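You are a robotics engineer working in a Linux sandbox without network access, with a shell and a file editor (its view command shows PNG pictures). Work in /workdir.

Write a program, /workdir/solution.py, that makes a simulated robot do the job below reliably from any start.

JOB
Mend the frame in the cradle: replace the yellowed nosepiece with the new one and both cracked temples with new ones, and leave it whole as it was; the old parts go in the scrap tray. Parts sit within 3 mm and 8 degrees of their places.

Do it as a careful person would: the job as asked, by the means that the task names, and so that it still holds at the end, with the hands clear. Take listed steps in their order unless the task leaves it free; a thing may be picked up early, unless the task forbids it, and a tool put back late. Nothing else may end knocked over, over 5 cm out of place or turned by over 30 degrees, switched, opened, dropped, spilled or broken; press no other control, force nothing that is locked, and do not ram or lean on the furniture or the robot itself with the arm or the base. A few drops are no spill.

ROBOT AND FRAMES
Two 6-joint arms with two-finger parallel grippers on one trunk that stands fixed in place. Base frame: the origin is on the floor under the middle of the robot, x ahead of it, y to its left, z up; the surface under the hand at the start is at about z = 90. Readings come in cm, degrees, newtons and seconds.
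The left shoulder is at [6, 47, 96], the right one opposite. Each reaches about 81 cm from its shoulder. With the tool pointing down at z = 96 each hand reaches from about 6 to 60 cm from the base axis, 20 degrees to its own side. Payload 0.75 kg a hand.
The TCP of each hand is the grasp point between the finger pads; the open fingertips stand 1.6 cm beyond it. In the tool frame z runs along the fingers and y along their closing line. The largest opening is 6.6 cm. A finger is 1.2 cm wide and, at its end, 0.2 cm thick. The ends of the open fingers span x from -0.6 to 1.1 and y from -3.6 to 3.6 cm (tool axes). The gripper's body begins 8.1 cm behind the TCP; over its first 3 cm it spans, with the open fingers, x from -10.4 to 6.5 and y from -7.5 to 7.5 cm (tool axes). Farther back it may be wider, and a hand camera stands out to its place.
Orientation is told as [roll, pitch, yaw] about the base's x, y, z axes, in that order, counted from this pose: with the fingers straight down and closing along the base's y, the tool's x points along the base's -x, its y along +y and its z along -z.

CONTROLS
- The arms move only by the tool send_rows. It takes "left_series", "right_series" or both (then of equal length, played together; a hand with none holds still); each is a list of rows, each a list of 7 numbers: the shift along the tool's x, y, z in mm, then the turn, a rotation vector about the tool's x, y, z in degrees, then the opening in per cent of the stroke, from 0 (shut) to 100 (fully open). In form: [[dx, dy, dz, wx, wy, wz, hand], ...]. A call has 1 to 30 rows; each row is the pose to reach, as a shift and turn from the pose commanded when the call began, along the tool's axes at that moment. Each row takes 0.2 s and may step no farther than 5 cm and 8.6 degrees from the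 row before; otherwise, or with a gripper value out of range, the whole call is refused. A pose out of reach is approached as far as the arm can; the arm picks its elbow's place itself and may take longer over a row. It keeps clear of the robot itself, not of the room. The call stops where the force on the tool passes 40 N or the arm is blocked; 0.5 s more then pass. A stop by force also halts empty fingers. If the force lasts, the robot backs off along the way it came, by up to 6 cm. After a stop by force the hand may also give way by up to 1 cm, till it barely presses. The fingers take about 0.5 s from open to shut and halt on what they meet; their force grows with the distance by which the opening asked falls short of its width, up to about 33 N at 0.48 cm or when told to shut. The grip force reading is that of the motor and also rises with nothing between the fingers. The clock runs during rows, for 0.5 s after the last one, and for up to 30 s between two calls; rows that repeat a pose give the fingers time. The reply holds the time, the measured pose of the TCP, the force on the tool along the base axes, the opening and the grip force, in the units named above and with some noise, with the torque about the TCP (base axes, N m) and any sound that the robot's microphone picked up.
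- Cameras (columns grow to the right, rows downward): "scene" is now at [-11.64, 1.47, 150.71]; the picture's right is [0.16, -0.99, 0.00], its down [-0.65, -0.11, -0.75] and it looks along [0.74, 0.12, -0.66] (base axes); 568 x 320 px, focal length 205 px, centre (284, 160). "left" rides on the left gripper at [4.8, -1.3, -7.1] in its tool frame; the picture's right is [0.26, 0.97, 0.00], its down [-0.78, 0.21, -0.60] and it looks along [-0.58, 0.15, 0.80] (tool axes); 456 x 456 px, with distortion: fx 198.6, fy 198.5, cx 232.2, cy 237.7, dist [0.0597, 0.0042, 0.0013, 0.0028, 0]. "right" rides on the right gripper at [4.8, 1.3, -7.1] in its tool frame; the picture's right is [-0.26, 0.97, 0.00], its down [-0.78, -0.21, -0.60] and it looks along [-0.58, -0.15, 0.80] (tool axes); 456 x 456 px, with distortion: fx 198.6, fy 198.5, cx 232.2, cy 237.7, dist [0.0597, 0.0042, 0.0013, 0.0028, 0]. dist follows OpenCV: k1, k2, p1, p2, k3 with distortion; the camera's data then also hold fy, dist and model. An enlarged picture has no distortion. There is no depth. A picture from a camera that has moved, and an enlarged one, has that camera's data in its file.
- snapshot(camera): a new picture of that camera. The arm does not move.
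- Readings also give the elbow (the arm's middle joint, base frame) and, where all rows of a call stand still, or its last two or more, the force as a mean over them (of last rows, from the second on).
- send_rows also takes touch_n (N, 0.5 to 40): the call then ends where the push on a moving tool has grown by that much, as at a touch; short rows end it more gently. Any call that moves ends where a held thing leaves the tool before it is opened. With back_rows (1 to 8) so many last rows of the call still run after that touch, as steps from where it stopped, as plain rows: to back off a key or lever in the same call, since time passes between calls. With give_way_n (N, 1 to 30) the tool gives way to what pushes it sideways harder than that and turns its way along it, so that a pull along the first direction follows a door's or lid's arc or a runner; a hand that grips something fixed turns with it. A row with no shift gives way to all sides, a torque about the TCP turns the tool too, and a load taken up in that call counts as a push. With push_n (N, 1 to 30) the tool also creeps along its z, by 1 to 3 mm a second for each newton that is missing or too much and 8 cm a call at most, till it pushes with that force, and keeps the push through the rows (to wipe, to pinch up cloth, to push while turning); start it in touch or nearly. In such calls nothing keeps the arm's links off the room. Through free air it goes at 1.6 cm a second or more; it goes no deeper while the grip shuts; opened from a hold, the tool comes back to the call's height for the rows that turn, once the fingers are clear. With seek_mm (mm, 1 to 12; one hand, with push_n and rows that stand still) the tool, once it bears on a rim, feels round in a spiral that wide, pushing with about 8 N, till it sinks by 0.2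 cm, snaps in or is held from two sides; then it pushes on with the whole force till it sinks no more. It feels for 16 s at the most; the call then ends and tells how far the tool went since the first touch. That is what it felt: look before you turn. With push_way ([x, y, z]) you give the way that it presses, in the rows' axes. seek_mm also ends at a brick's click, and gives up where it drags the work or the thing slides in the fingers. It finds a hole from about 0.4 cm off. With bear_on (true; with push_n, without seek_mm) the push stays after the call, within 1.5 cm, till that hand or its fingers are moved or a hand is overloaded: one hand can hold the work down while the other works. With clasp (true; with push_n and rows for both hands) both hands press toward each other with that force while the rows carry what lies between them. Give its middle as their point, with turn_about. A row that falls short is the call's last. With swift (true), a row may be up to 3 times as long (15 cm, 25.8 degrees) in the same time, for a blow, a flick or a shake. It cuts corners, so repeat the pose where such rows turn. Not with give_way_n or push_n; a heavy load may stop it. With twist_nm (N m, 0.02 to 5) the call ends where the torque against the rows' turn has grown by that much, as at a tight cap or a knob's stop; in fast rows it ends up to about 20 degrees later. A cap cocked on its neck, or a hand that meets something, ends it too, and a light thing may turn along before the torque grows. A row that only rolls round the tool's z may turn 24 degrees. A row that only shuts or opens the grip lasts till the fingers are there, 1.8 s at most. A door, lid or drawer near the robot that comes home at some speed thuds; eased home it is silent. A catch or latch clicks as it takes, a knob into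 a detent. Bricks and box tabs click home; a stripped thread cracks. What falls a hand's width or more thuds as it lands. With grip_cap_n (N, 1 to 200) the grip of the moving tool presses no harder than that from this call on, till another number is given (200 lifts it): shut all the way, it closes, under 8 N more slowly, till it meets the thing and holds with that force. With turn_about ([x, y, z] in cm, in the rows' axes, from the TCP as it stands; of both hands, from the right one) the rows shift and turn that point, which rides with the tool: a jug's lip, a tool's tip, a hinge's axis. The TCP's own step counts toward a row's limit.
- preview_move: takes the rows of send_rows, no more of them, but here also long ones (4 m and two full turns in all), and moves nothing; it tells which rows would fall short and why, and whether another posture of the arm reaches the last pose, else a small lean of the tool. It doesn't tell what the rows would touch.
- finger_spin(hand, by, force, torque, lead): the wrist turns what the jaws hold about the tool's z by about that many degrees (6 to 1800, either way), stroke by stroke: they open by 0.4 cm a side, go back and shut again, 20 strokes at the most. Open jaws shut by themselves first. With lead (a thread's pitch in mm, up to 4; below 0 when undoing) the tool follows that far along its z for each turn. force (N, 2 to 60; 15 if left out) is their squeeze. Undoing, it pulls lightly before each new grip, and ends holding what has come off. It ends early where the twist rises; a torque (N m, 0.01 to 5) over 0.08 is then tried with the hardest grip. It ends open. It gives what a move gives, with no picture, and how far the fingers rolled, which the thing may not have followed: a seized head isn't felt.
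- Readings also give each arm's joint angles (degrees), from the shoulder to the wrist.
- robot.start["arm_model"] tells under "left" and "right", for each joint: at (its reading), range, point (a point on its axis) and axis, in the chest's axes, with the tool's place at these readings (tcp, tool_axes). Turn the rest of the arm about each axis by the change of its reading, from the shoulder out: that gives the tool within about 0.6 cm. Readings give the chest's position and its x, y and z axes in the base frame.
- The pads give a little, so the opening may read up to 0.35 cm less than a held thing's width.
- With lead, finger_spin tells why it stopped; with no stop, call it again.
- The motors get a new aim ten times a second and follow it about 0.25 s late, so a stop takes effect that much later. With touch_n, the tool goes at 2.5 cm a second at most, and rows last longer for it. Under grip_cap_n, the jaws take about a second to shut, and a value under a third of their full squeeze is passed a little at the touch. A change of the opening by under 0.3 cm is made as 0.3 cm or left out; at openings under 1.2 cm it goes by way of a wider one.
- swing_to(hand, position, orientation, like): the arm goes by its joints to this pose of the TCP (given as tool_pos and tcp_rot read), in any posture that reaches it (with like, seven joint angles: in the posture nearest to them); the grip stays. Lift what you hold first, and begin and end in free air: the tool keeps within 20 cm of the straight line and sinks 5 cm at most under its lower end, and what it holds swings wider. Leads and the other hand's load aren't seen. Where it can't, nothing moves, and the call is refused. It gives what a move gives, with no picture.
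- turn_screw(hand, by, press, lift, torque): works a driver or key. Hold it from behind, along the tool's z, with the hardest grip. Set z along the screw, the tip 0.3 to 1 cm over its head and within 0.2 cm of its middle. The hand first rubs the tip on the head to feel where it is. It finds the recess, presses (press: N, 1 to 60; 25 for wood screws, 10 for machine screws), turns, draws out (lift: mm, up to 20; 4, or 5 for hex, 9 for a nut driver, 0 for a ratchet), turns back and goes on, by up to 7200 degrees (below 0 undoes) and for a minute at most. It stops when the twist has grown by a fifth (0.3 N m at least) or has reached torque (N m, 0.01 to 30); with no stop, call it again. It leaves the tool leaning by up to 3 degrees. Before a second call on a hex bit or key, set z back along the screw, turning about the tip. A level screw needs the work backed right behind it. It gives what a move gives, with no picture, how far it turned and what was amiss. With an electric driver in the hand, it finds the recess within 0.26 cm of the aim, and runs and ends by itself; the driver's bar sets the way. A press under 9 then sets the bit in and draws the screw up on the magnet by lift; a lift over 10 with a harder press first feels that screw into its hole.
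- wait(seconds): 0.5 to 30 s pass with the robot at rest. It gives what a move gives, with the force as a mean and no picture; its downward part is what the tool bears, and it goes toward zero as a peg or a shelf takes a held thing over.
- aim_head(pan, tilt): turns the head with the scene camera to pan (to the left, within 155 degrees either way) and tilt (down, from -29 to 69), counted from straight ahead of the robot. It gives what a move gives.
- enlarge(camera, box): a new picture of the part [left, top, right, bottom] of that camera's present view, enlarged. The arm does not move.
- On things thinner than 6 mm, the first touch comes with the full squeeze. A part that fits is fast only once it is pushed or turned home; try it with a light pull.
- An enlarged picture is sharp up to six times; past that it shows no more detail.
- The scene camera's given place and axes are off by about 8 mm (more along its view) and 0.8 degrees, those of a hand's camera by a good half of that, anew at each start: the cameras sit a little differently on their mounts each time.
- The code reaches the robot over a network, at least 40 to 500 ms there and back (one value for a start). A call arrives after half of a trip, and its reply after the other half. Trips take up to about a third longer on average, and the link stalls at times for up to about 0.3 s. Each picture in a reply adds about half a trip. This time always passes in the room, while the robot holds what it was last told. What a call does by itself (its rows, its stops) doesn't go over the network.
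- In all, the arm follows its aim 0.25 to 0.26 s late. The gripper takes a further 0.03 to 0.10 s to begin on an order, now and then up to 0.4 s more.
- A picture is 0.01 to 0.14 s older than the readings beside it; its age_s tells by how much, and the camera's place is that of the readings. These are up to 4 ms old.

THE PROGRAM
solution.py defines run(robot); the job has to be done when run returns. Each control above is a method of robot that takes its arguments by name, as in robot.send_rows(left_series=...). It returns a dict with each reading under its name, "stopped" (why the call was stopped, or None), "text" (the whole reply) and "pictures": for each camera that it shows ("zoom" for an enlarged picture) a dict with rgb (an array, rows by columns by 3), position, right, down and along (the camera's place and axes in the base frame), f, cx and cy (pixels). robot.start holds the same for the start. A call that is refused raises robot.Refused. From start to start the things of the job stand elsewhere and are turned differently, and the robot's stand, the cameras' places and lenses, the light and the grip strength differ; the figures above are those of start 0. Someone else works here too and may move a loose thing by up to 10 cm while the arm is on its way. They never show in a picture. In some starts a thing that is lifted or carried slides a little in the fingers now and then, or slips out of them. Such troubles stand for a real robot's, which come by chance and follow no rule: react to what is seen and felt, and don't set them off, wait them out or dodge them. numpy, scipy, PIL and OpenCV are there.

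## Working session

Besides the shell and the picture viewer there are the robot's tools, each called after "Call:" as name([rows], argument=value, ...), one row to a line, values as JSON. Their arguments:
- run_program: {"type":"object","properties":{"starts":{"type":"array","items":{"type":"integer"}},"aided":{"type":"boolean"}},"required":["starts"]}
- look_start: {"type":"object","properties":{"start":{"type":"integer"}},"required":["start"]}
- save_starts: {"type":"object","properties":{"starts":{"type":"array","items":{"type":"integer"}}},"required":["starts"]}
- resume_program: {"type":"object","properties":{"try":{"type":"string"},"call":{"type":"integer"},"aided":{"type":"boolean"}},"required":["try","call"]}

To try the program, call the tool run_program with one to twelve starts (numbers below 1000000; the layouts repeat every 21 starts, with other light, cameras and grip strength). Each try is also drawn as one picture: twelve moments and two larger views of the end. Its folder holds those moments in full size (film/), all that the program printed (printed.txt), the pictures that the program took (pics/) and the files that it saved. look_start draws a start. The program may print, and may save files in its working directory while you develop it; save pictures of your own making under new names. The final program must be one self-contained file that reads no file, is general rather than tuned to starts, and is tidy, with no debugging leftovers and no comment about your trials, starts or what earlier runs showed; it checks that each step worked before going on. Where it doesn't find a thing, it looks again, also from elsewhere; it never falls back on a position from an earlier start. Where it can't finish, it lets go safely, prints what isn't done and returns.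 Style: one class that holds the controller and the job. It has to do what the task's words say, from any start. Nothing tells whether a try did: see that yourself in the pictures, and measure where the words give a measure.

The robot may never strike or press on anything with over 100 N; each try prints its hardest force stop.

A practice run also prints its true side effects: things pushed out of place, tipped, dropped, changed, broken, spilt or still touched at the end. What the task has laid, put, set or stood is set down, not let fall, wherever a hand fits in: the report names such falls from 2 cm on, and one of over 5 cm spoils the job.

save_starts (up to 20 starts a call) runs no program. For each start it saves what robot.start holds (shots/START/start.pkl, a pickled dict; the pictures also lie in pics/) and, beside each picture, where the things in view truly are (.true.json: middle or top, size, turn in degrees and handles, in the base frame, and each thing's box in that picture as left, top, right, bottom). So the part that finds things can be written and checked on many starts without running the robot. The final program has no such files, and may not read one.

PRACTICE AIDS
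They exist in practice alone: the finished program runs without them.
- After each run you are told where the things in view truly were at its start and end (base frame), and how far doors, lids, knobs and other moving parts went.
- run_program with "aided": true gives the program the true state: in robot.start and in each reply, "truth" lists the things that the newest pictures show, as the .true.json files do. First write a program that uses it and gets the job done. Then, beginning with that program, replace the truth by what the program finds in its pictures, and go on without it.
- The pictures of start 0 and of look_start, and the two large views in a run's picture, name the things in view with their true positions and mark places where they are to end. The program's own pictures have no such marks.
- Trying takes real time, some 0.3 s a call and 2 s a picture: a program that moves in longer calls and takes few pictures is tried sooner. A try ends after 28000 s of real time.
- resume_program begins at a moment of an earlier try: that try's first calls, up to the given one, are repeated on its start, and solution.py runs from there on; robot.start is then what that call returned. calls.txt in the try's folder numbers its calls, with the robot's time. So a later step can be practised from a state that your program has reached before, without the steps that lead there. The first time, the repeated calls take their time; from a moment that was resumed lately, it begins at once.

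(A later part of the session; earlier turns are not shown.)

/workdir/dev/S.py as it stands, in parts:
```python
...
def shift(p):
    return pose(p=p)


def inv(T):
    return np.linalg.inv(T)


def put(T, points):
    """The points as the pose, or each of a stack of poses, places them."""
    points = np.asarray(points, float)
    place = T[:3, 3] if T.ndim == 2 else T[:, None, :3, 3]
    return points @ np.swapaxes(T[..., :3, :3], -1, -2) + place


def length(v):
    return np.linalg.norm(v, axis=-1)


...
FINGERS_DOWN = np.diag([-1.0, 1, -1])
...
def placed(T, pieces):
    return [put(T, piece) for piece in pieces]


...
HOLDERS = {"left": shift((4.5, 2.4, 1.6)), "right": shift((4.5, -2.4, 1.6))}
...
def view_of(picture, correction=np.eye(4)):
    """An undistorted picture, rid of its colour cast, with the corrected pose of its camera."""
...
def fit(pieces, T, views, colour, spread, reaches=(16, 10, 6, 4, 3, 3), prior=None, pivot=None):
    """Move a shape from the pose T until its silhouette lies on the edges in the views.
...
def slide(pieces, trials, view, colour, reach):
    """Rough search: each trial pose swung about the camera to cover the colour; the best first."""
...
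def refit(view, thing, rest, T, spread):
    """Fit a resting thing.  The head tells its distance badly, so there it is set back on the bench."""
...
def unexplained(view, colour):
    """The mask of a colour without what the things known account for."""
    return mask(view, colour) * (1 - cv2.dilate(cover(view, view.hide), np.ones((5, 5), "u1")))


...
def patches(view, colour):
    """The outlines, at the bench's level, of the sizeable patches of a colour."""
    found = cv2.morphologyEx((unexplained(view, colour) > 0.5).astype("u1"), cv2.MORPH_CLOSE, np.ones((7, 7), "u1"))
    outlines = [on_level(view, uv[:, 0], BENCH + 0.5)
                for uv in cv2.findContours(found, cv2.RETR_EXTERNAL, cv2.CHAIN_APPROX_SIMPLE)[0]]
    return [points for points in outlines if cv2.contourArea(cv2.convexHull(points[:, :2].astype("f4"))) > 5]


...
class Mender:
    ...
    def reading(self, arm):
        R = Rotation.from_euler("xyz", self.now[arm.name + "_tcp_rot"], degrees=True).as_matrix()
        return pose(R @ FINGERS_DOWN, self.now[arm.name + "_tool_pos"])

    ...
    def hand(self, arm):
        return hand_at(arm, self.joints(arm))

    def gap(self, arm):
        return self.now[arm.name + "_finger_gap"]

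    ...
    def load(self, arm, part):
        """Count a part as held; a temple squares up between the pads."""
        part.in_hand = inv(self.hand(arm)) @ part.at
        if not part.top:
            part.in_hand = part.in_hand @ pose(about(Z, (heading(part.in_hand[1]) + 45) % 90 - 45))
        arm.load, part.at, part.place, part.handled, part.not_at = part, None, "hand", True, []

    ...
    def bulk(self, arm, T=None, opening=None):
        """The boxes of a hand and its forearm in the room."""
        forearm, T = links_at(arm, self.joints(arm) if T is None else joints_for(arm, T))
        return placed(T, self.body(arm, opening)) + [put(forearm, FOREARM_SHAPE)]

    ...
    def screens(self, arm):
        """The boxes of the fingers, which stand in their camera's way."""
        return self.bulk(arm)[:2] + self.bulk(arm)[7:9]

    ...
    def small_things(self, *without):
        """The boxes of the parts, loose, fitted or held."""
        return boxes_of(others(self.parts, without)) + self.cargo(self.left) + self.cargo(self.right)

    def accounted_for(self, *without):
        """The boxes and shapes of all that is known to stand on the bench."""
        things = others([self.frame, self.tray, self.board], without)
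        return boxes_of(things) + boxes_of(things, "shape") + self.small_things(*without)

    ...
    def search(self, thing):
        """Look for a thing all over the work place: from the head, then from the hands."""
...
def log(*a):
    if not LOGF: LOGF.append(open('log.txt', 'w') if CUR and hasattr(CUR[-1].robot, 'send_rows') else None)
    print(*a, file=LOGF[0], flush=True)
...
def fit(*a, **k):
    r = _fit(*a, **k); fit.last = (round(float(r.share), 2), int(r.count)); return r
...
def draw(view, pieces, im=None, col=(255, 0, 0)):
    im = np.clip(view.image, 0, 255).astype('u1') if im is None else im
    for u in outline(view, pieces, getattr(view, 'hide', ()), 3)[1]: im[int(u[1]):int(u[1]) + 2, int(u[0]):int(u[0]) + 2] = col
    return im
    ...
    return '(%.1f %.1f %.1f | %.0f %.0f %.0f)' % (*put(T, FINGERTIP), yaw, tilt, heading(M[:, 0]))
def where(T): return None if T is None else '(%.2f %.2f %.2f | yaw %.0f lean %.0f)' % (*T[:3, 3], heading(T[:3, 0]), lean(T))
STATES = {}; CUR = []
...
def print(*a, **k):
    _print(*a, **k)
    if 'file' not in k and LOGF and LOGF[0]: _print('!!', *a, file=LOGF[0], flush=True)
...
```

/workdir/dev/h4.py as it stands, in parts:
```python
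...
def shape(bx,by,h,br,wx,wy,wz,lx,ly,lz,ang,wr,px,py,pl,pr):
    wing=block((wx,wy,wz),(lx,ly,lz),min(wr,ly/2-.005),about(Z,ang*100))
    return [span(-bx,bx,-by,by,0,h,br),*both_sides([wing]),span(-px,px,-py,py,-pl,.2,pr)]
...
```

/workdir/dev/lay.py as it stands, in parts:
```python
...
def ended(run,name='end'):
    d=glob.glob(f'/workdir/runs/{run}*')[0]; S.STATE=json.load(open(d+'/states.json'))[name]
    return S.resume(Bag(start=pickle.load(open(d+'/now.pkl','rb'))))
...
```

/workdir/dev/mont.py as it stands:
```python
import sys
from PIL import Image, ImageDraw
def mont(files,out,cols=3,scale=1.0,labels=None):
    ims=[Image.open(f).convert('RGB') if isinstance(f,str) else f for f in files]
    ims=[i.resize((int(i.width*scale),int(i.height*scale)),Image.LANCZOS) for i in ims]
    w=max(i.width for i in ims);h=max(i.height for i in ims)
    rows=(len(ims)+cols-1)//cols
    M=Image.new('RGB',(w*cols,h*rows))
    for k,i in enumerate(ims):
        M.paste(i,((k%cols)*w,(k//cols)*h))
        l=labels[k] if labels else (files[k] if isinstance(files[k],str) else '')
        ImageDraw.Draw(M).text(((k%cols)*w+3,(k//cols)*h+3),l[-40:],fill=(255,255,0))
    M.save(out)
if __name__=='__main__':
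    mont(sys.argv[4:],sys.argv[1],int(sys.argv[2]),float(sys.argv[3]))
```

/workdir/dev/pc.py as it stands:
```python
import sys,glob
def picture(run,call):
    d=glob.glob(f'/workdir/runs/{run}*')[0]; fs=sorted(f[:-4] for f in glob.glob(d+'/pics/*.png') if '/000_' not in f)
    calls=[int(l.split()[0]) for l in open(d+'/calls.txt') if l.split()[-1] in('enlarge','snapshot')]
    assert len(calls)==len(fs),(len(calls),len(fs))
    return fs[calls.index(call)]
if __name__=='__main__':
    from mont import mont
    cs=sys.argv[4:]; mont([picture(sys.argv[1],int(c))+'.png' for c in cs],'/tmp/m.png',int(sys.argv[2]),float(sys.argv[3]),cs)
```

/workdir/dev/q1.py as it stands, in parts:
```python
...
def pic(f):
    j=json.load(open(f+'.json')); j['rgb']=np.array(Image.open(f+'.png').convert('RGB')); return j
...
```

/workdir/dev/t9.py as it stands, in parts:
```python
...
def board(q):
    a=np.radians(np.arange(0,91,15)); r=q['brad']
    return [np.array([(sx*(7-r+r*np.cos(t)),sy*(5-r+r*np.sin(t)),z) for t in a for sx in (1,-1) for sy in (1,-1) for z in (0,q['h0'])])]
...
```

View /tmp/m.png

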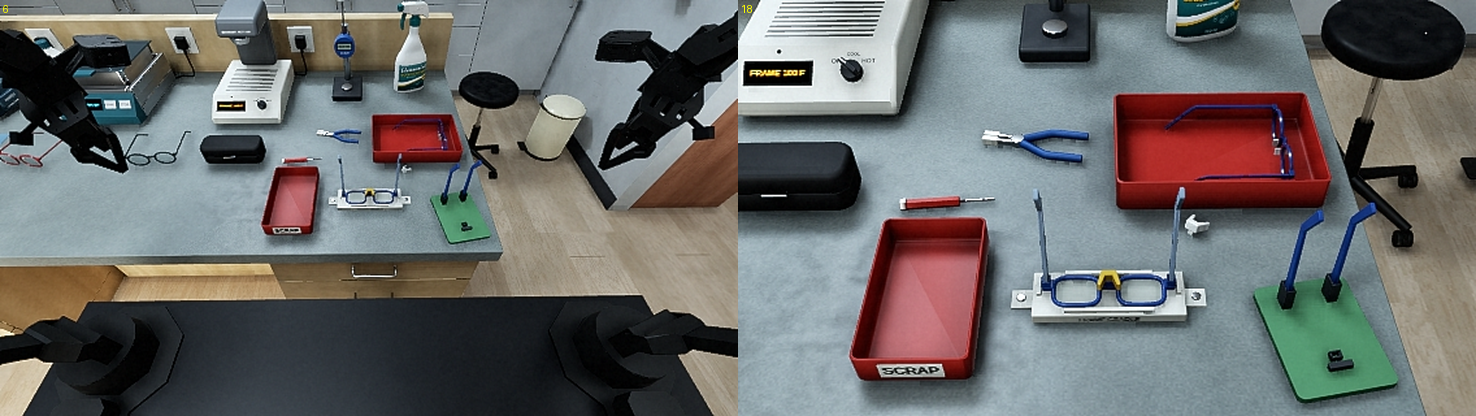

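```bash
cd /workdir/dev; cat q1.py | head -12; python3 - <<'E'
from fake import *
from pc import picture
m=ended('042_start106','survey25') if 0 else ended('042_start106',[k for k in json.load(open(glob.glob('../runs/042_start106/states.json')[0])) if k.startswith('survey')][0])
v=view_of(pic(picture('042_start106',18))); v.hide=m.accounted_for()
ims=[]
for c in 'red','blue','black':
    for p in patches(v,c): print(c,p.min(0).round(1),p.max(0).round(1),np.round(cv2.minAreaRect(p[:,:2].astype('f4'))[1],1))
    ims.append((unexplained(v,c)*255).astype('u1'))
Image.fromarray(np.concatenate(ims,1)).save('/tmp/m.png')
E
```

```text
from lay import *
def pic(f):
    j=json.load(open(f+'.json')); j['rgb']=np.array(Image.open(f+'.png').convert('RGB')); return j
if __name__=='__main__':
    ims=[]
    for f in ('runs/026_start2/pics/008_zoom','runs/026_start8/pics/008_zoom'):
        p=pic('/workdir/'+f); v=view_of(p); print({k:x for k,x in p.items() if k!='rgb'})
        size=area(np.concatenate(spectacle_frame().shape)); print(size)
        for q in patches(v,'blue'): print(q.mean(0), area(q)/size)
        ims+=[Image.fromarray(p['rgb']),Image.fromarray((mask(v,'blue')*255).astype('u1')).convert('RGB')]
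    from mont import mont; mont(ims,'/tmp/m.png',2,1.3)
red [53.4 17.3 90.5] [55.4 23.5 90.5] [1.6 6.1]
red [ 53.4 -26.8  90.5] [76.6 -0.7 90.5] [23. 26.]
blue [61.9  2.7 90.5] [68.2 11.2 90.5] [8.2 5.9]
black [30.1 12.  90.5] [45.9 12.6 90.5] [15.8  0.5]
black [51.9 -7.3 90.5] [55.  -1.1 90.5] [6.2 2.9]
black [ 51.9 -26.8  90.5] [57.1 -8.7 90.5] [ 4.  18.6]
black [ 57.4 -45.2  90.5] [ 62.7 -42.9  90.5] [1.7 5.7]
black [51.4 28.8 90.5] [65.5 46.3 90.5] [16. 15.]
black [65.5  2.6 90.5] [67.1  9.9 90.5] [1.4 7.4]
black [ 46.9 -37.3  90.5] [ 71.  -28.7  90.5] [24.1  8.5]
black [ 58.8 -25.2  90.5] [73.9 -7.4 90.5] [16.7 15.5]
black [59.  -2.8 90.5] [74.2 -1.2 90.5] [ 1.5 15.2]
black [79.3 34.2 90.5] [84.2 37.4 90.5] [5.2 2.7]
black [78.7 40.8 90.5] [84.2 51.1 90.5] [ 5.5 10.1]
black [ 79.7 -54.   90.5] [101.6 -28.6  90.5] [21.9 25.4]
black [ 88.  -22.5  90.5] [101.6 -10.   90.5] [11.3 14.6]
black [83.5 -3.1 90.5] [101.6  12.8  90.5] [12.5 20.6]
black [69.5 22.7 90.5] [101.5  47.1  90.5] [17.4 39.3]
```

View /tmp/m.png

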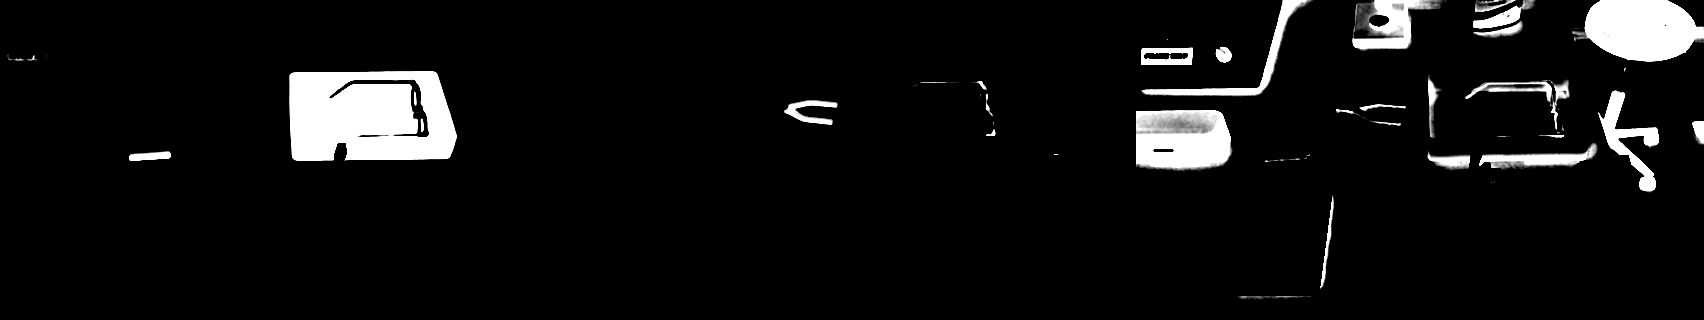

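```bash
cd /workdir; python3 - <<'E'
import glob,re,numpy as np
for d in sorted(glob.glob('runs/04[12]*')):
    try: L=open(d+'/log.txt').read().split('\n')
    except: continue
    out=[]
    for i,l in enumerate(L):
        if l.startswith('FETCH') and L[i+1].startswith('  travel') and 'note' in L[i+2] and 'new' in L[i+2]:
            pass
    last={}
    for i,l in enumerate(L):
        if l.startswith('  note') and ('new' in l or 'board' in l):
            name=' '.join(l.split()[2:4]); m=re.search(r'(True|False) (\S+) (\d+) \((\S+) (\S+) (\S+) \| yaw (\S+)',l)
            if not m: continue
            p=np.array([float(m[k]) for k in (4,5,6)]); yaw=float(m[7])
            if 'board' in name:
                c,s=np.cos(np.radians(yaw)),np.sin(np.radians(yaw))
                for n,y in (('new left',2.4),('new right',-2.4)): last[n]=p+(4.5*c-y*s,4.5*s+y*c,1.6)
            else:
                if any(x.startswith('  gripped') for x in L[i+1:i+4]) and name in last: out.append('%s %s/%s %s'%(name[4],m[2],m[3],np.round(p-last[name],1)))
                last[name]=p
    print(d[5:].replace('start',''),' '.join(out))
E
```

```text
041_100 
041_103 n 0.75/203 [-0.  -0.1 -0. ] n 0.79/220 [-0.  -0.   0.1] l 0.51/73 [-0.1 -0.1 -0.1] r 0.66/144 [ 0.1 -0.4  0.1]
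041_84 n 0.89/220 [-0.1 -0.1  0.1] n 0.82/234 [ 0.1  0.  -0.1] l 0.61/131 [ 0.2 -0.2  0.2] r 0.68/147 [ 0.3 -0.1  0.1]
041_86 n 0.69/194 [ 0.  -0.1 -0.1] r 0.67/147 [0.1 0.1 0.1] l 0.60/131 [ 0.2  0.1 -0. ]
041_87 n 0.80/244 [ 0.2  0.  -0. ] l 0.76/164 [0.3 0.  0.2] r 0.73/165 [0.  0.1 0.2]
041_89 n 0.63/227 [0.1 0.1 0.1] l 0.73/160 [ 0.4 -0.2  0.1] r 0.72/162 [0.3 0.1 0.1]
041_90 
041_92 n 0.70/219 [ 0. -0.  0.] l 0.66/94 [0.1 0.  0. ] r 0.51/85 [-0.6  0.4 -0.2]
041_95 
041_99 n 0.75/230 [ 0.   0.1 -0.1] n 0.70/202 [0.1 0.2 0. ] l 0.82/177 [0.2 0.2 0.2] r 0.76/171 [0.3 0.1 0. ]
042_105 n 0.75/232 [ 0.1  0.1 -0. ] l 0.59/127 [ 0.2 -0.7 -0.1] r 0.62/139 [ 0.1 -0.1  0.1]
042_106 l 0.71/154 [ 0.1 -0.   0.2] r 0.67/139 [ 0.7 -0.   0.1]
042_107 n 0.68/213 [-0.   0.1  0. ] r 0.67/149 [0.1 0.1 0.1] l 0.67/147 [0.1 0.1 0.1]
042_109 
042_111 n 0.84/215 [-0.  0. -0.] r 0.74/162 [0.1 0.  0.2] l 0.64/138 [ 0.2 -0.1  0.1]
042_113 n 0.74/211 [ 0.  0. -0.] l 0.61/89 [-0.1 -0.   0.1] r 0.70/134 [0.2 0.2 0. ]
042_116 n 0.78/209 [ 0.1 -0.  -0. ] n 0.82/219 [0.1 0.  0. ] l 0.78/171 [0.3 0.2 0.1] r 0.73/163 [0.4 0.2 0.1]
042_117 n 0.76/240 [0.  0.1 0. ] l 0.84/187 [0.2 0.3 0. ] r 0.70/157 [0.2 0.4 0. ]
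042_121 n 0.72/198 [-0.   0.  -0.1] l 0.76/164 [0.1 0.2 0.1] r 0.60/132 [ 0.   0.2 -0. ]
042_122 n 0.76/185 [-0.1  0.1 -0.2] l 0.59/106 [-0.2 -0.5  0.2]
```

```bash
cd /workdir/dev; cat > so.py <<'E'
from fake import *
from pc import picture
import re
def cases(pat):
  for d in sorted(glob.glob('/workdir/runs/'+pat)):
    run=d.split('/')[-1]
    try: L=open(d+'/log.txt').read().split('\n')
    except: continue
    for i,l in enumerate(L):
        if l.startswith('  note') and 'temple' in l and 'new' in l and any(x.startswith('  gripped') for x in L[i+1:i+4]):
            mk=next((x.split()[1] for x in L[i:i+9] if x.startswith('MARK pick')),None)
            if not mk: continue
            m=ended(run,mk); call=int(l.split()[1]); p=pic(picture(run,call))
            arm=next(a for a in m.arms if a.load); part=arm.load; arm.load=None; part.place='board'; part.at=m.board.at@HOLDERS[part.seat]
            C=view_of(p).T; c0=ended.cam=None
            R=C@inv(arm.camera)
            m.now[arm.name+'_tool_pos']=R[:3,3]; m.now[arm.name+'_tcp_rot']=Rotation.from_matrix(R[:3,:3]@FINGERS_DOWN).as_euler('xyz',degrees=True); m.now[arm.name+'_finger_gap']=part.opening
            view=view_of(p,m.hand(arm)@arm.mount@inv(m.reading(arm))); view.hide=m.screens(arm)+m.small_things(part)
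            yield run,call,m,arm,part,view,l
if __name__=='__main__':
    ims=[]; rnd=np.random.default_rng(0)
    for run,call,m,arm,part,view,l in cases('04[12]*'):
        a=refit(view,part,part.rest,part.at,.5)
        view.hide=view.hide+placed(m.board.at,m.board.bulk[1:3])
        b=refit(view,part,part.rest,part.at,.5)
        g=np.array([0,0,4.5])
        def best(T):
            mid=put(T,part.marks.mean(0))
            S_=slide(part.shape,[T],view,part.colour,1.2*view.f/length(mid-view.T[:3,3]))[0]
            return max((refit(view,part,part.rest,U,.5) for U in (T,S_)),key=worth)
        c=best(part.at)
        errs=[];e0=[]
        for k in range(4):
            T=shift(rnd.normal(size=3)*(.5,.5,.2))@part.at; r=best(T); r0=refit(view,part,part.rest,T,.5)
            errs.append('%.1f/%.2f'%(length(put(r.T,g)-put(c.T,g)),r.share)); e0.append('%.1f/%.2f'%(length(put(r0.T,g)-put(c.T,g)),r0.share))
        print(run[4:],call,'%.2f %.2f %.2f'%(a.share,b.share,c.share),put(c.T,g)-put(a.T,g),*errs,'|',*e0)
        ims.append(Image.fromarray(draw(view,placed(c.T,part.shape),None,(255,255,0))))
    from mont import mont; mont(ims[:18],'/tmp/m.png',6,.6)
E
python3 so.py
```

```text
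start103 240 0.49 0.72 0.72 [0. 0. 0.] 0.1/0.74 0.2/0.75 0.4/0.76 0.2/0.78 | 0.1/0.74 0.2/0.75 0.5/0.71 0.2/0.78
start103 286 0.65 0.75 0.75 [-0.02  0.   -0.01] 0.8/0.73 0.2/0.76 0.3/0.68 0.9/0.78 | 0.8/0.73 0.2/0.76 0.9/0.00 0.7/0.75
start84 222 0.63 0.73 0.77 [ 0.16 -0.06  0.06] 0.4/0.87 0.3/0.73 0.4/0.72 0.1/0.78 | 0.4/0.87 0.3/0.73 0.4/0.72 0.1/0.78
start84 269 0.67 0.80 0.80 [ 0.04 -0.02 -0.02] 0.3/0.77 0.8/0.88 0.4/0.93 1.0/0.73 | 0.3/0.77 0.8/0.88 0.4/0.93 0.3/0.72
start86 330 0.66 0.78 0.83 [-0.04 -0.01 -0.02] 1.1/0.90 0.1/0.75 0.1/0.77 0.4/0.80 | 1.1/0.90 0.1/0.75 0.1/0.77 0.0/0.77
start86 378 0.62 0.71 0.71 [0.02 0.   0.01] 1.0/0.62 0.2/0.67 0.7/0.73 1.4/0.56 | 0.4/0.52 0.2/0.67 0.7/0.73 0.9/0.54
start87 206 0.76 0.91 0.91 [ 0. -0. -0.] 0.6/0.97 0.4/0.76 0.8/0.76 0.3/0.80 | 0.6/0.97 0.4/0.76 1.1/0.00 0.3/0.80
start87 265 0.72 0.82 0.83 [ 0.15 -0.04  0.07] 0.2/0.83 0.1/0.83 0.4/0.78 0.3/0.83 | 0.3/0.83 0.1/0.83 0.9/0.00 0.3/0.83
start89 238 0.73 0.87 0.91 [-0.2   0.03 -0.18] 0.4/0.82 0.6/0.89 0.4/0.89 0.3/0.76 | 0.1/0.81 0.5/0.75 0.4/0.89 0.3/0.76
start89 280 0.72 0.76 0.76 [ 0.05 -0.01 -0.01] 0.3/0.83 0.1/0.79 0.2/0.71 0.1/0.73 | 0.5/0.82 0.0/0.78 0.2/0.71 0.2/0.69
start92 241 0.66 0.96 0.96 [-0.    0.01 -0.  ] 0.3/0.96 0.1/0.96 0.1/0.95 0.3/0.96 | 0.3/0.96 0.2/0.92 0.4/0.94 0.3/0.96
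start92 296 0.47 0.51 0.51 [ 0.04 -0.16  0.03] 0.7/0.64 0.7/0.63 0.6/0.65 0.2/0.56 | 0.5/0.60 1.2/0.00 0.6/0.64 0.2/0.56
start99 234 0.82 0.96 0.96 [ 0. -0.  0.] 0.4/0.95 0.1/0.97 0.2/0.95 0.3/0.95 | 0.4/0.95 0.1/0.97 0.2/0.95 0.3/0.95
start99 281 0.76 0.82 0.82 [ 0.05 -0.    0.02] 0.2/0.84 0.5/0.84 0.2/0.85 0.1/0.81 | 0.1/0.81 0.5/0.84 0.2/0.85 0.1/0.81
start105 236 0.59 0.64 0.70 [-0.47  0.19 -0.67] 1.5/0.46 0.4/0.65 0.5/0.73 1.4/0.73 | 1.4/0.06 1.0/0.06 0.9/0.66 1.4/0.73
start105 290 0.63 0.72 0.78 [-0.16  0.05  0.15] 0.2/0.73 0.5/0.77 1.8/0.74 1.1/0.72 | 0.2/0.73 0.2/0.73 0.8/0.04 1.0/0.00
start106 188 0.72 0.89 0.91 [0.39 0.04 0.15] 0.5/0.95 0.5/0.95 0.6/0.87 0.5/0.88 | 0.4/0.90 0.5/0.95 0.6/0.86 0.5/0.88
start106 237 0.67 0.77 0.77 [ 0.03 -0.   -0.01] 0.1/0.75 0.8/0.59 0.4/0.62 0.3/0.76 | 0.1/0.75 0.8/0.59 1.1/0.03 0.1/0.75
start107 238 0.67 0.83 0.84 [0.08 0.02 0.02] 0.2/0.84 1.4/0.87 0.2/0.83 1.0/0.83 | 0.2/0.83 1.4/0.87 0.2/0.83 0.6/0.78
start107 286 0.68 0.80 0.80 [0. 0. 0.] 0.3/0.82 0.4/0.74 0.5/0.82 0.9/0.48 | 0.3/0.82 0.4/0.74 0.5/0.82 1.9/0.00
start111 238 0.74 0.92 0.94 [0.02 0.01 0.  ] 0.7/0.97 0.2/0.76 0.4/0.69 0.3/0.90 | 0.5/0.96 0.9/0.00 1.3/0.00 0.3/0.90
start111 285 0.64 0.73 0.73 [ 0.03  0.01 -0.01] 0.1/0.73 0.1/0.72 0.5/0.45 0.2/0.74 | 0.1/0.73 0.1/0.72 1.4/0.00 0.2/0.70
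start113 242 0.61 0.93 0.93 [0.   0.   0.01] 0.0/0.93 0.9/0.93 0.1/0.93 0.2/0.91 | 0.4/0.93 0.5/0.91 1.5/0.00 0.2/0.91
start113 296 0.72 0.89 0.89 [-0.02 -0.   -0.01] 0.2/0.89 0.4/0.89 0.4/0.88 0.1/0.87 | 0.2/0.89 0.4/0.89 0.4/0.88 0.1/0.87
start116 318 0.78 0.93 0.93 [ 0.01 -0.    0.01] 0.4/0.87 0.9/0.87 0.3/0.89 0.6/0.80 | 0.4/0.87 0.5/0.82 0.3/0.89 1.3/0.04
start116 376 0.73 0.81 0.83 [ 0.2  -0.05  0.06] 0.1/0.81 0.9/0.34 0.9/0.65 0.1/0.81 | 0.1/0.79 2.5/0.00 0.8/0.00 0.1/0.81
start117 232 0.84 0.99 0.99 [ 0. -0.  0.] 2.0/0.76 1.4/0.78 0.1/0.98 1.5/0.73 | 1.1/0.00 0.8/0.00 0.1/0.98 1.0/0.00
start117 277 0.72 0.78 0.78 [ 0.04  0.   -0.02] 0.2/0.74 0.1/0.78 0.1/0.42 0.0/0.79 | 0.2/0.74 0.1/0.77 0.8/0.08 0.0/0.79
start121 230 0.75 0.92 0.92 [-0. -0. -0.] 0.2/0.92 0.6/0.79 1.2/0.97 0.3/0.88 | 0.2/0.92 0.6/0.79 0.5/0.95 0.3/0.88
start121 280 0.60 0.66 0.66 [ 0.01 -0.    0.  ] 0.8/0.72 0.7/0.72 0.5/0.77 0.1/0.66 | 0.8/0.72 0.7/0.72 0.5/0.77 0.0/0.65
start122 344 0.59 0.71 0.78 [0.37 0.   1.08] 2.1/0.43 0.2/0.78 0.1/0.78 0.4/0.78 | 2.0/0.00 1.4/0.64 1.3/0.66 1.2/0.68
```

View /tmp/m.png

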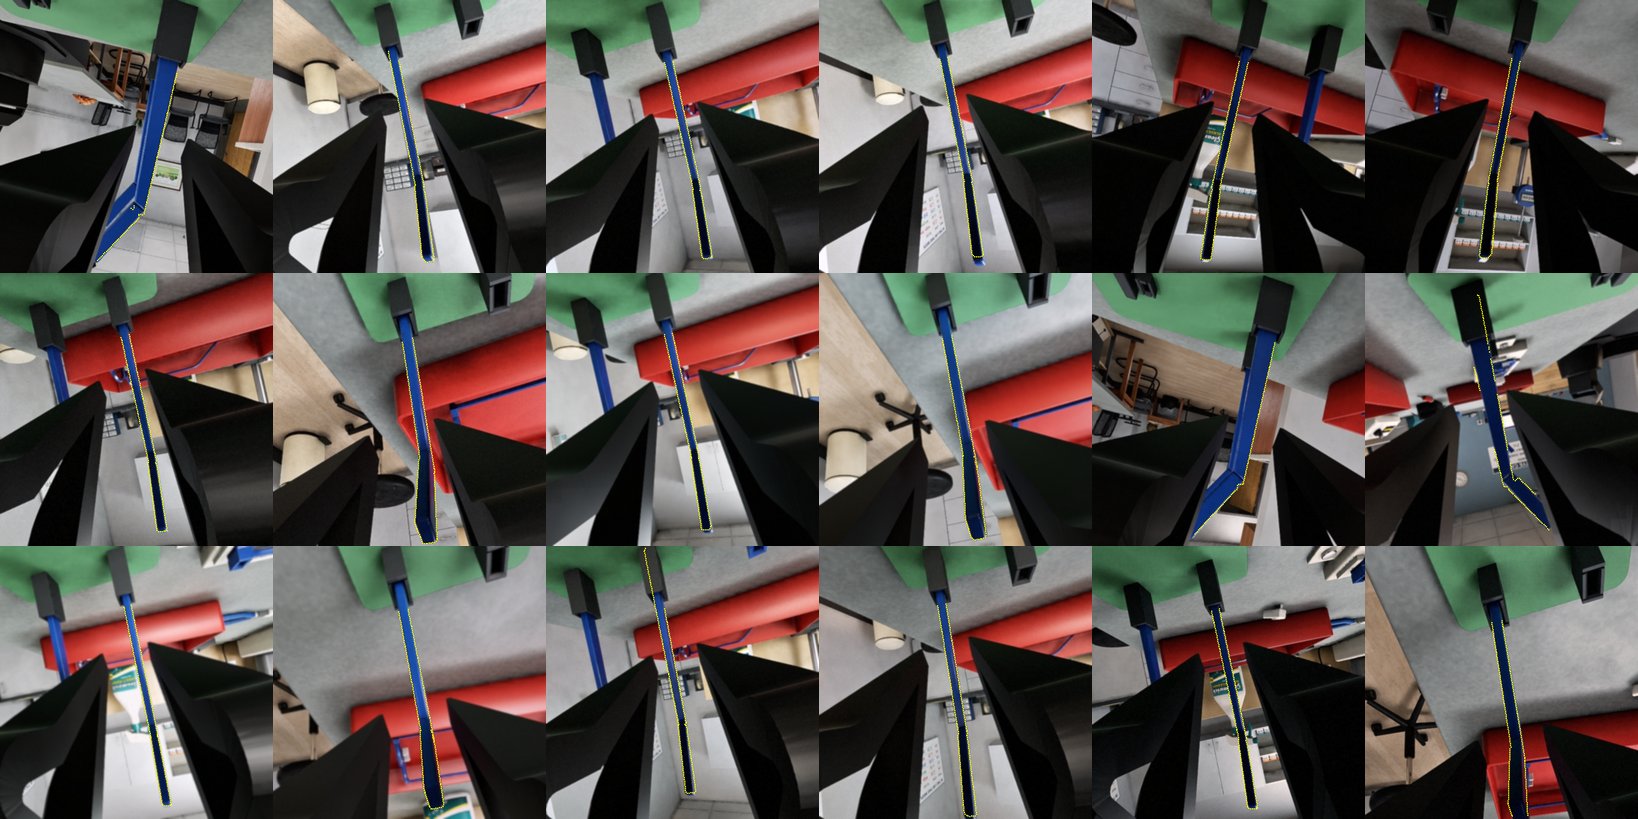

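```bash
cd /workdir/dev; cat > so2.py <<'E'
from so import *
ims=[]; rnd=np.random.default_rng(0); g=np.array([0,0,4.5]); E=[]
for run,call,m,arm,part,view,l in cases('04[12]*'):
    holders=m.board.bulk[1:3]; hide0=view.hide; B0=m.board.at
    def best(D):
        B=D@B0; mid=put(B,(4.5,0,2))
        view.hide=m.screens(arm)
        T=B@HOLDERS[part.seat]
        S_=slide(part.shape[:2],[T],view,part.colour,1.2*view.f/length(mid-view.T[:3,3]))[0]@inv(HOLDERS[part.seat])
        temples=[put(HOLDERS[p.seat],np.c_[x[:,:2],np.maximum(x[:,2],1.8)]) for p in m.new[1:] if p.place=='board' for x in p.shape[:2]]
        s=fit(holders+temples,S_,[view],None,(.7,.7,.5,1.5,1.5,2),(24,16,10,6,4,3),prior=B)
        view.hide=hide0+placed(s.T,holders)
        r=refit(view,part,part.rest,s.T@HOLDERS[part.seat],.15); r.s=s; return r
    c=best(np.eye(4)); errs=[]
    for k in range(4):
        r=best(shift(rnd.normal(size=3)*(.5,.5,.2))); e=length(put(r.T,g)-put(c.T,g)); E.append(e); errs.append('%.1f/%.2f'%(e,r.s.share))
    print(run[4:],call,'%.2f %.2f'%(c.s.share,c.share),put(c.T,g)-put(part.at,g),*errs)
    view.hide=m.screens(arm)
    ims.append(Image.fromarray(draw(view,placed(c.T,part.shape)+placed(c.s.T,holders),None,(255,255,0))))
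print(np.percentile(E,[50,80,90,95]))
from mont import mont; mont(ims[13:],'/tmp/m.png',6,.6)
E
python3 so2.py
```

```text
start103 240 0.83 0.73 [-0.05 -0.06 -0.15] 0.0/0.83 0.0/0.84 0.0/0.83 0.0/0.84
start103 286 0.86 0.76 [ 0.03 -0.34  0.08] 0.0/0.84 0.0/0.84 0.0/0.86 0.0/0.87
start84 222 0.86 0.72 [ 0.1  -0.15  0.11] 0.0/0.87 0.0/0.86 0.0/0.86 0.0/0.86
start84 269 0.83 0.74 [-0.03  0.04  0.22] 0.0/0.83 1.9/0.67 0.0/0.83 0.0/0.82
start86 330 0.84 0.77 [-0.09  0.04  0.02] 0.9/0.61 0.0/0.84 0.0/0.84 0.0/0.85
start86 378 0.85 0.68 [-0.16  0.08 -0.22] 0.4/0.72 0.0/0.81 0.0/0.84 0.1/0.84
start87 206 0.87 0.82 [0.18 0.01 0.15] 0.5/0.78 0.0/0.88 0.0/0.87 0.0/0.87
start87 265 0.98 0.82 [0.07 0.08 0.23] 0.0/0.99 0.0/0.98 0.0/0.98 0.0/0.98
start89 238 0.85 0.94 [ 0.2  -0.07  0.02] 0.0/0.84 0.0/0.85 0.0/0.84 0.0/0.85
start89 280 0.92 0.80 [0.01 0.08 0.14] 0.0/0.92 0.0/0.93 0.0/0.83 0.0/0.93
start92 241 0.96 0.94 [ 0.14 -0.07  0.04] 0.0/0.96 0.0/0.96 0.0/0.96 0.0/0.96
start92 296 0.78 0.76 [-0.61  0.79 -0.15] 0.1/0.83 0.1/0.82 0.1/0.82 0.0/0.77
start99 234 0.99 0.96 [0.14 0.21 0.15] 0.0/0.98 0.0/0.99 0.0/0.99 0.0/0.99
start99 281 0.89 0.86 [0.05 0.07 0.01] 0.0/0.91 0.1/0.92 0.0/0.88 0.0/0.91
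start105 236 0.88 0.77 [ 0.23 -0.77 -0.36] 0.1/0.76 0.0/0.88 0.0/0.88 0.0/0.88
start105 290 0.85 0.76 [-0.36 -0.02  0.46] 0.0/0.85 0.0/0.84 0.2/0.77 0.0/0.84
start106 188 0.97 0.92 [ 0.39 -0.    0.4 ] 0.0/0.97 0.0/0.97 0.0/0.97 0.0/0.97
start106 237 0.85 0.58 [ 0.36 -0.05  0.39] 0.0/0.85 0.0/0.84 0.0/0.85 0.0/0.85
start107 238 0.88 0.83 [0.06 0.04 0.15] 0.0/0.88 0.0/0.88 0.0/0.88 0.0/0.88
start107 286 0.92 0.79 [-0.02  0.16 -0.02] 0.0/0.91 0.1/0.89 0.1/0.94 1.8/0.39
start111 238 0.94 0.91 [-0.    0.04  0.2 ] 0.0/0.94 0.1/0.83 0.0/0.94 0.0/0.94
start111 285 0.91 0.70 [ 0.11 -0.12  0.15] 0.0/0.92 0.0/0.91 1.3/0.41 0.0/0.91
start113 242 0.95 0.92 [-0.06  0.06  0.07] 0.0/0.96 0.0/0.95 0.0/0.96 0.0/0.94
start113 296 0.96 0.91 [0.41 0.28 0.1 ] 0.0/0.96 0.0/0.95 0.0/0.96 0.0/0.96
start116 318 0.94 0.92 [0.08 0.2  0.04] 0.0/0.94 0.0/0.94 0.0/0.94 0.0/0.94
start116 376 0.96 0.82 [0.2  0.25 0.12] 0.0/0.96 0.1/0.97 0.0/0.92 0.0/0.95
start117 232 0.98 0.99 [0.14 0.36 0.05] 0.0/0.99 0.0/0.98 0.0/0.98 0.0/0.98
start117 277 0.80 0.80 [0.2  0.4  0.02] 0.6/0.65 0.2/0.96 1.3/0.61 0.1/0.93
start121 230 0.94 0.94 [0.22 0.15 0.2 ] 0.0/0.94 0.0/0.94 0.0/0.94 0.0/0.95
start121 280 0.89 0.66 [-0.04  0.18 -0.05] 0.0/0.90 0.0/0.90 0.0/0.89 0.0/0.89
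start122 344 0.75 0.93 [-0.14 -0.53  1.06] 0.8/0.69 0.3/0.70 0.4/0.71 1.0/0.66
[0.01 0.05 0.2  0.79]
```

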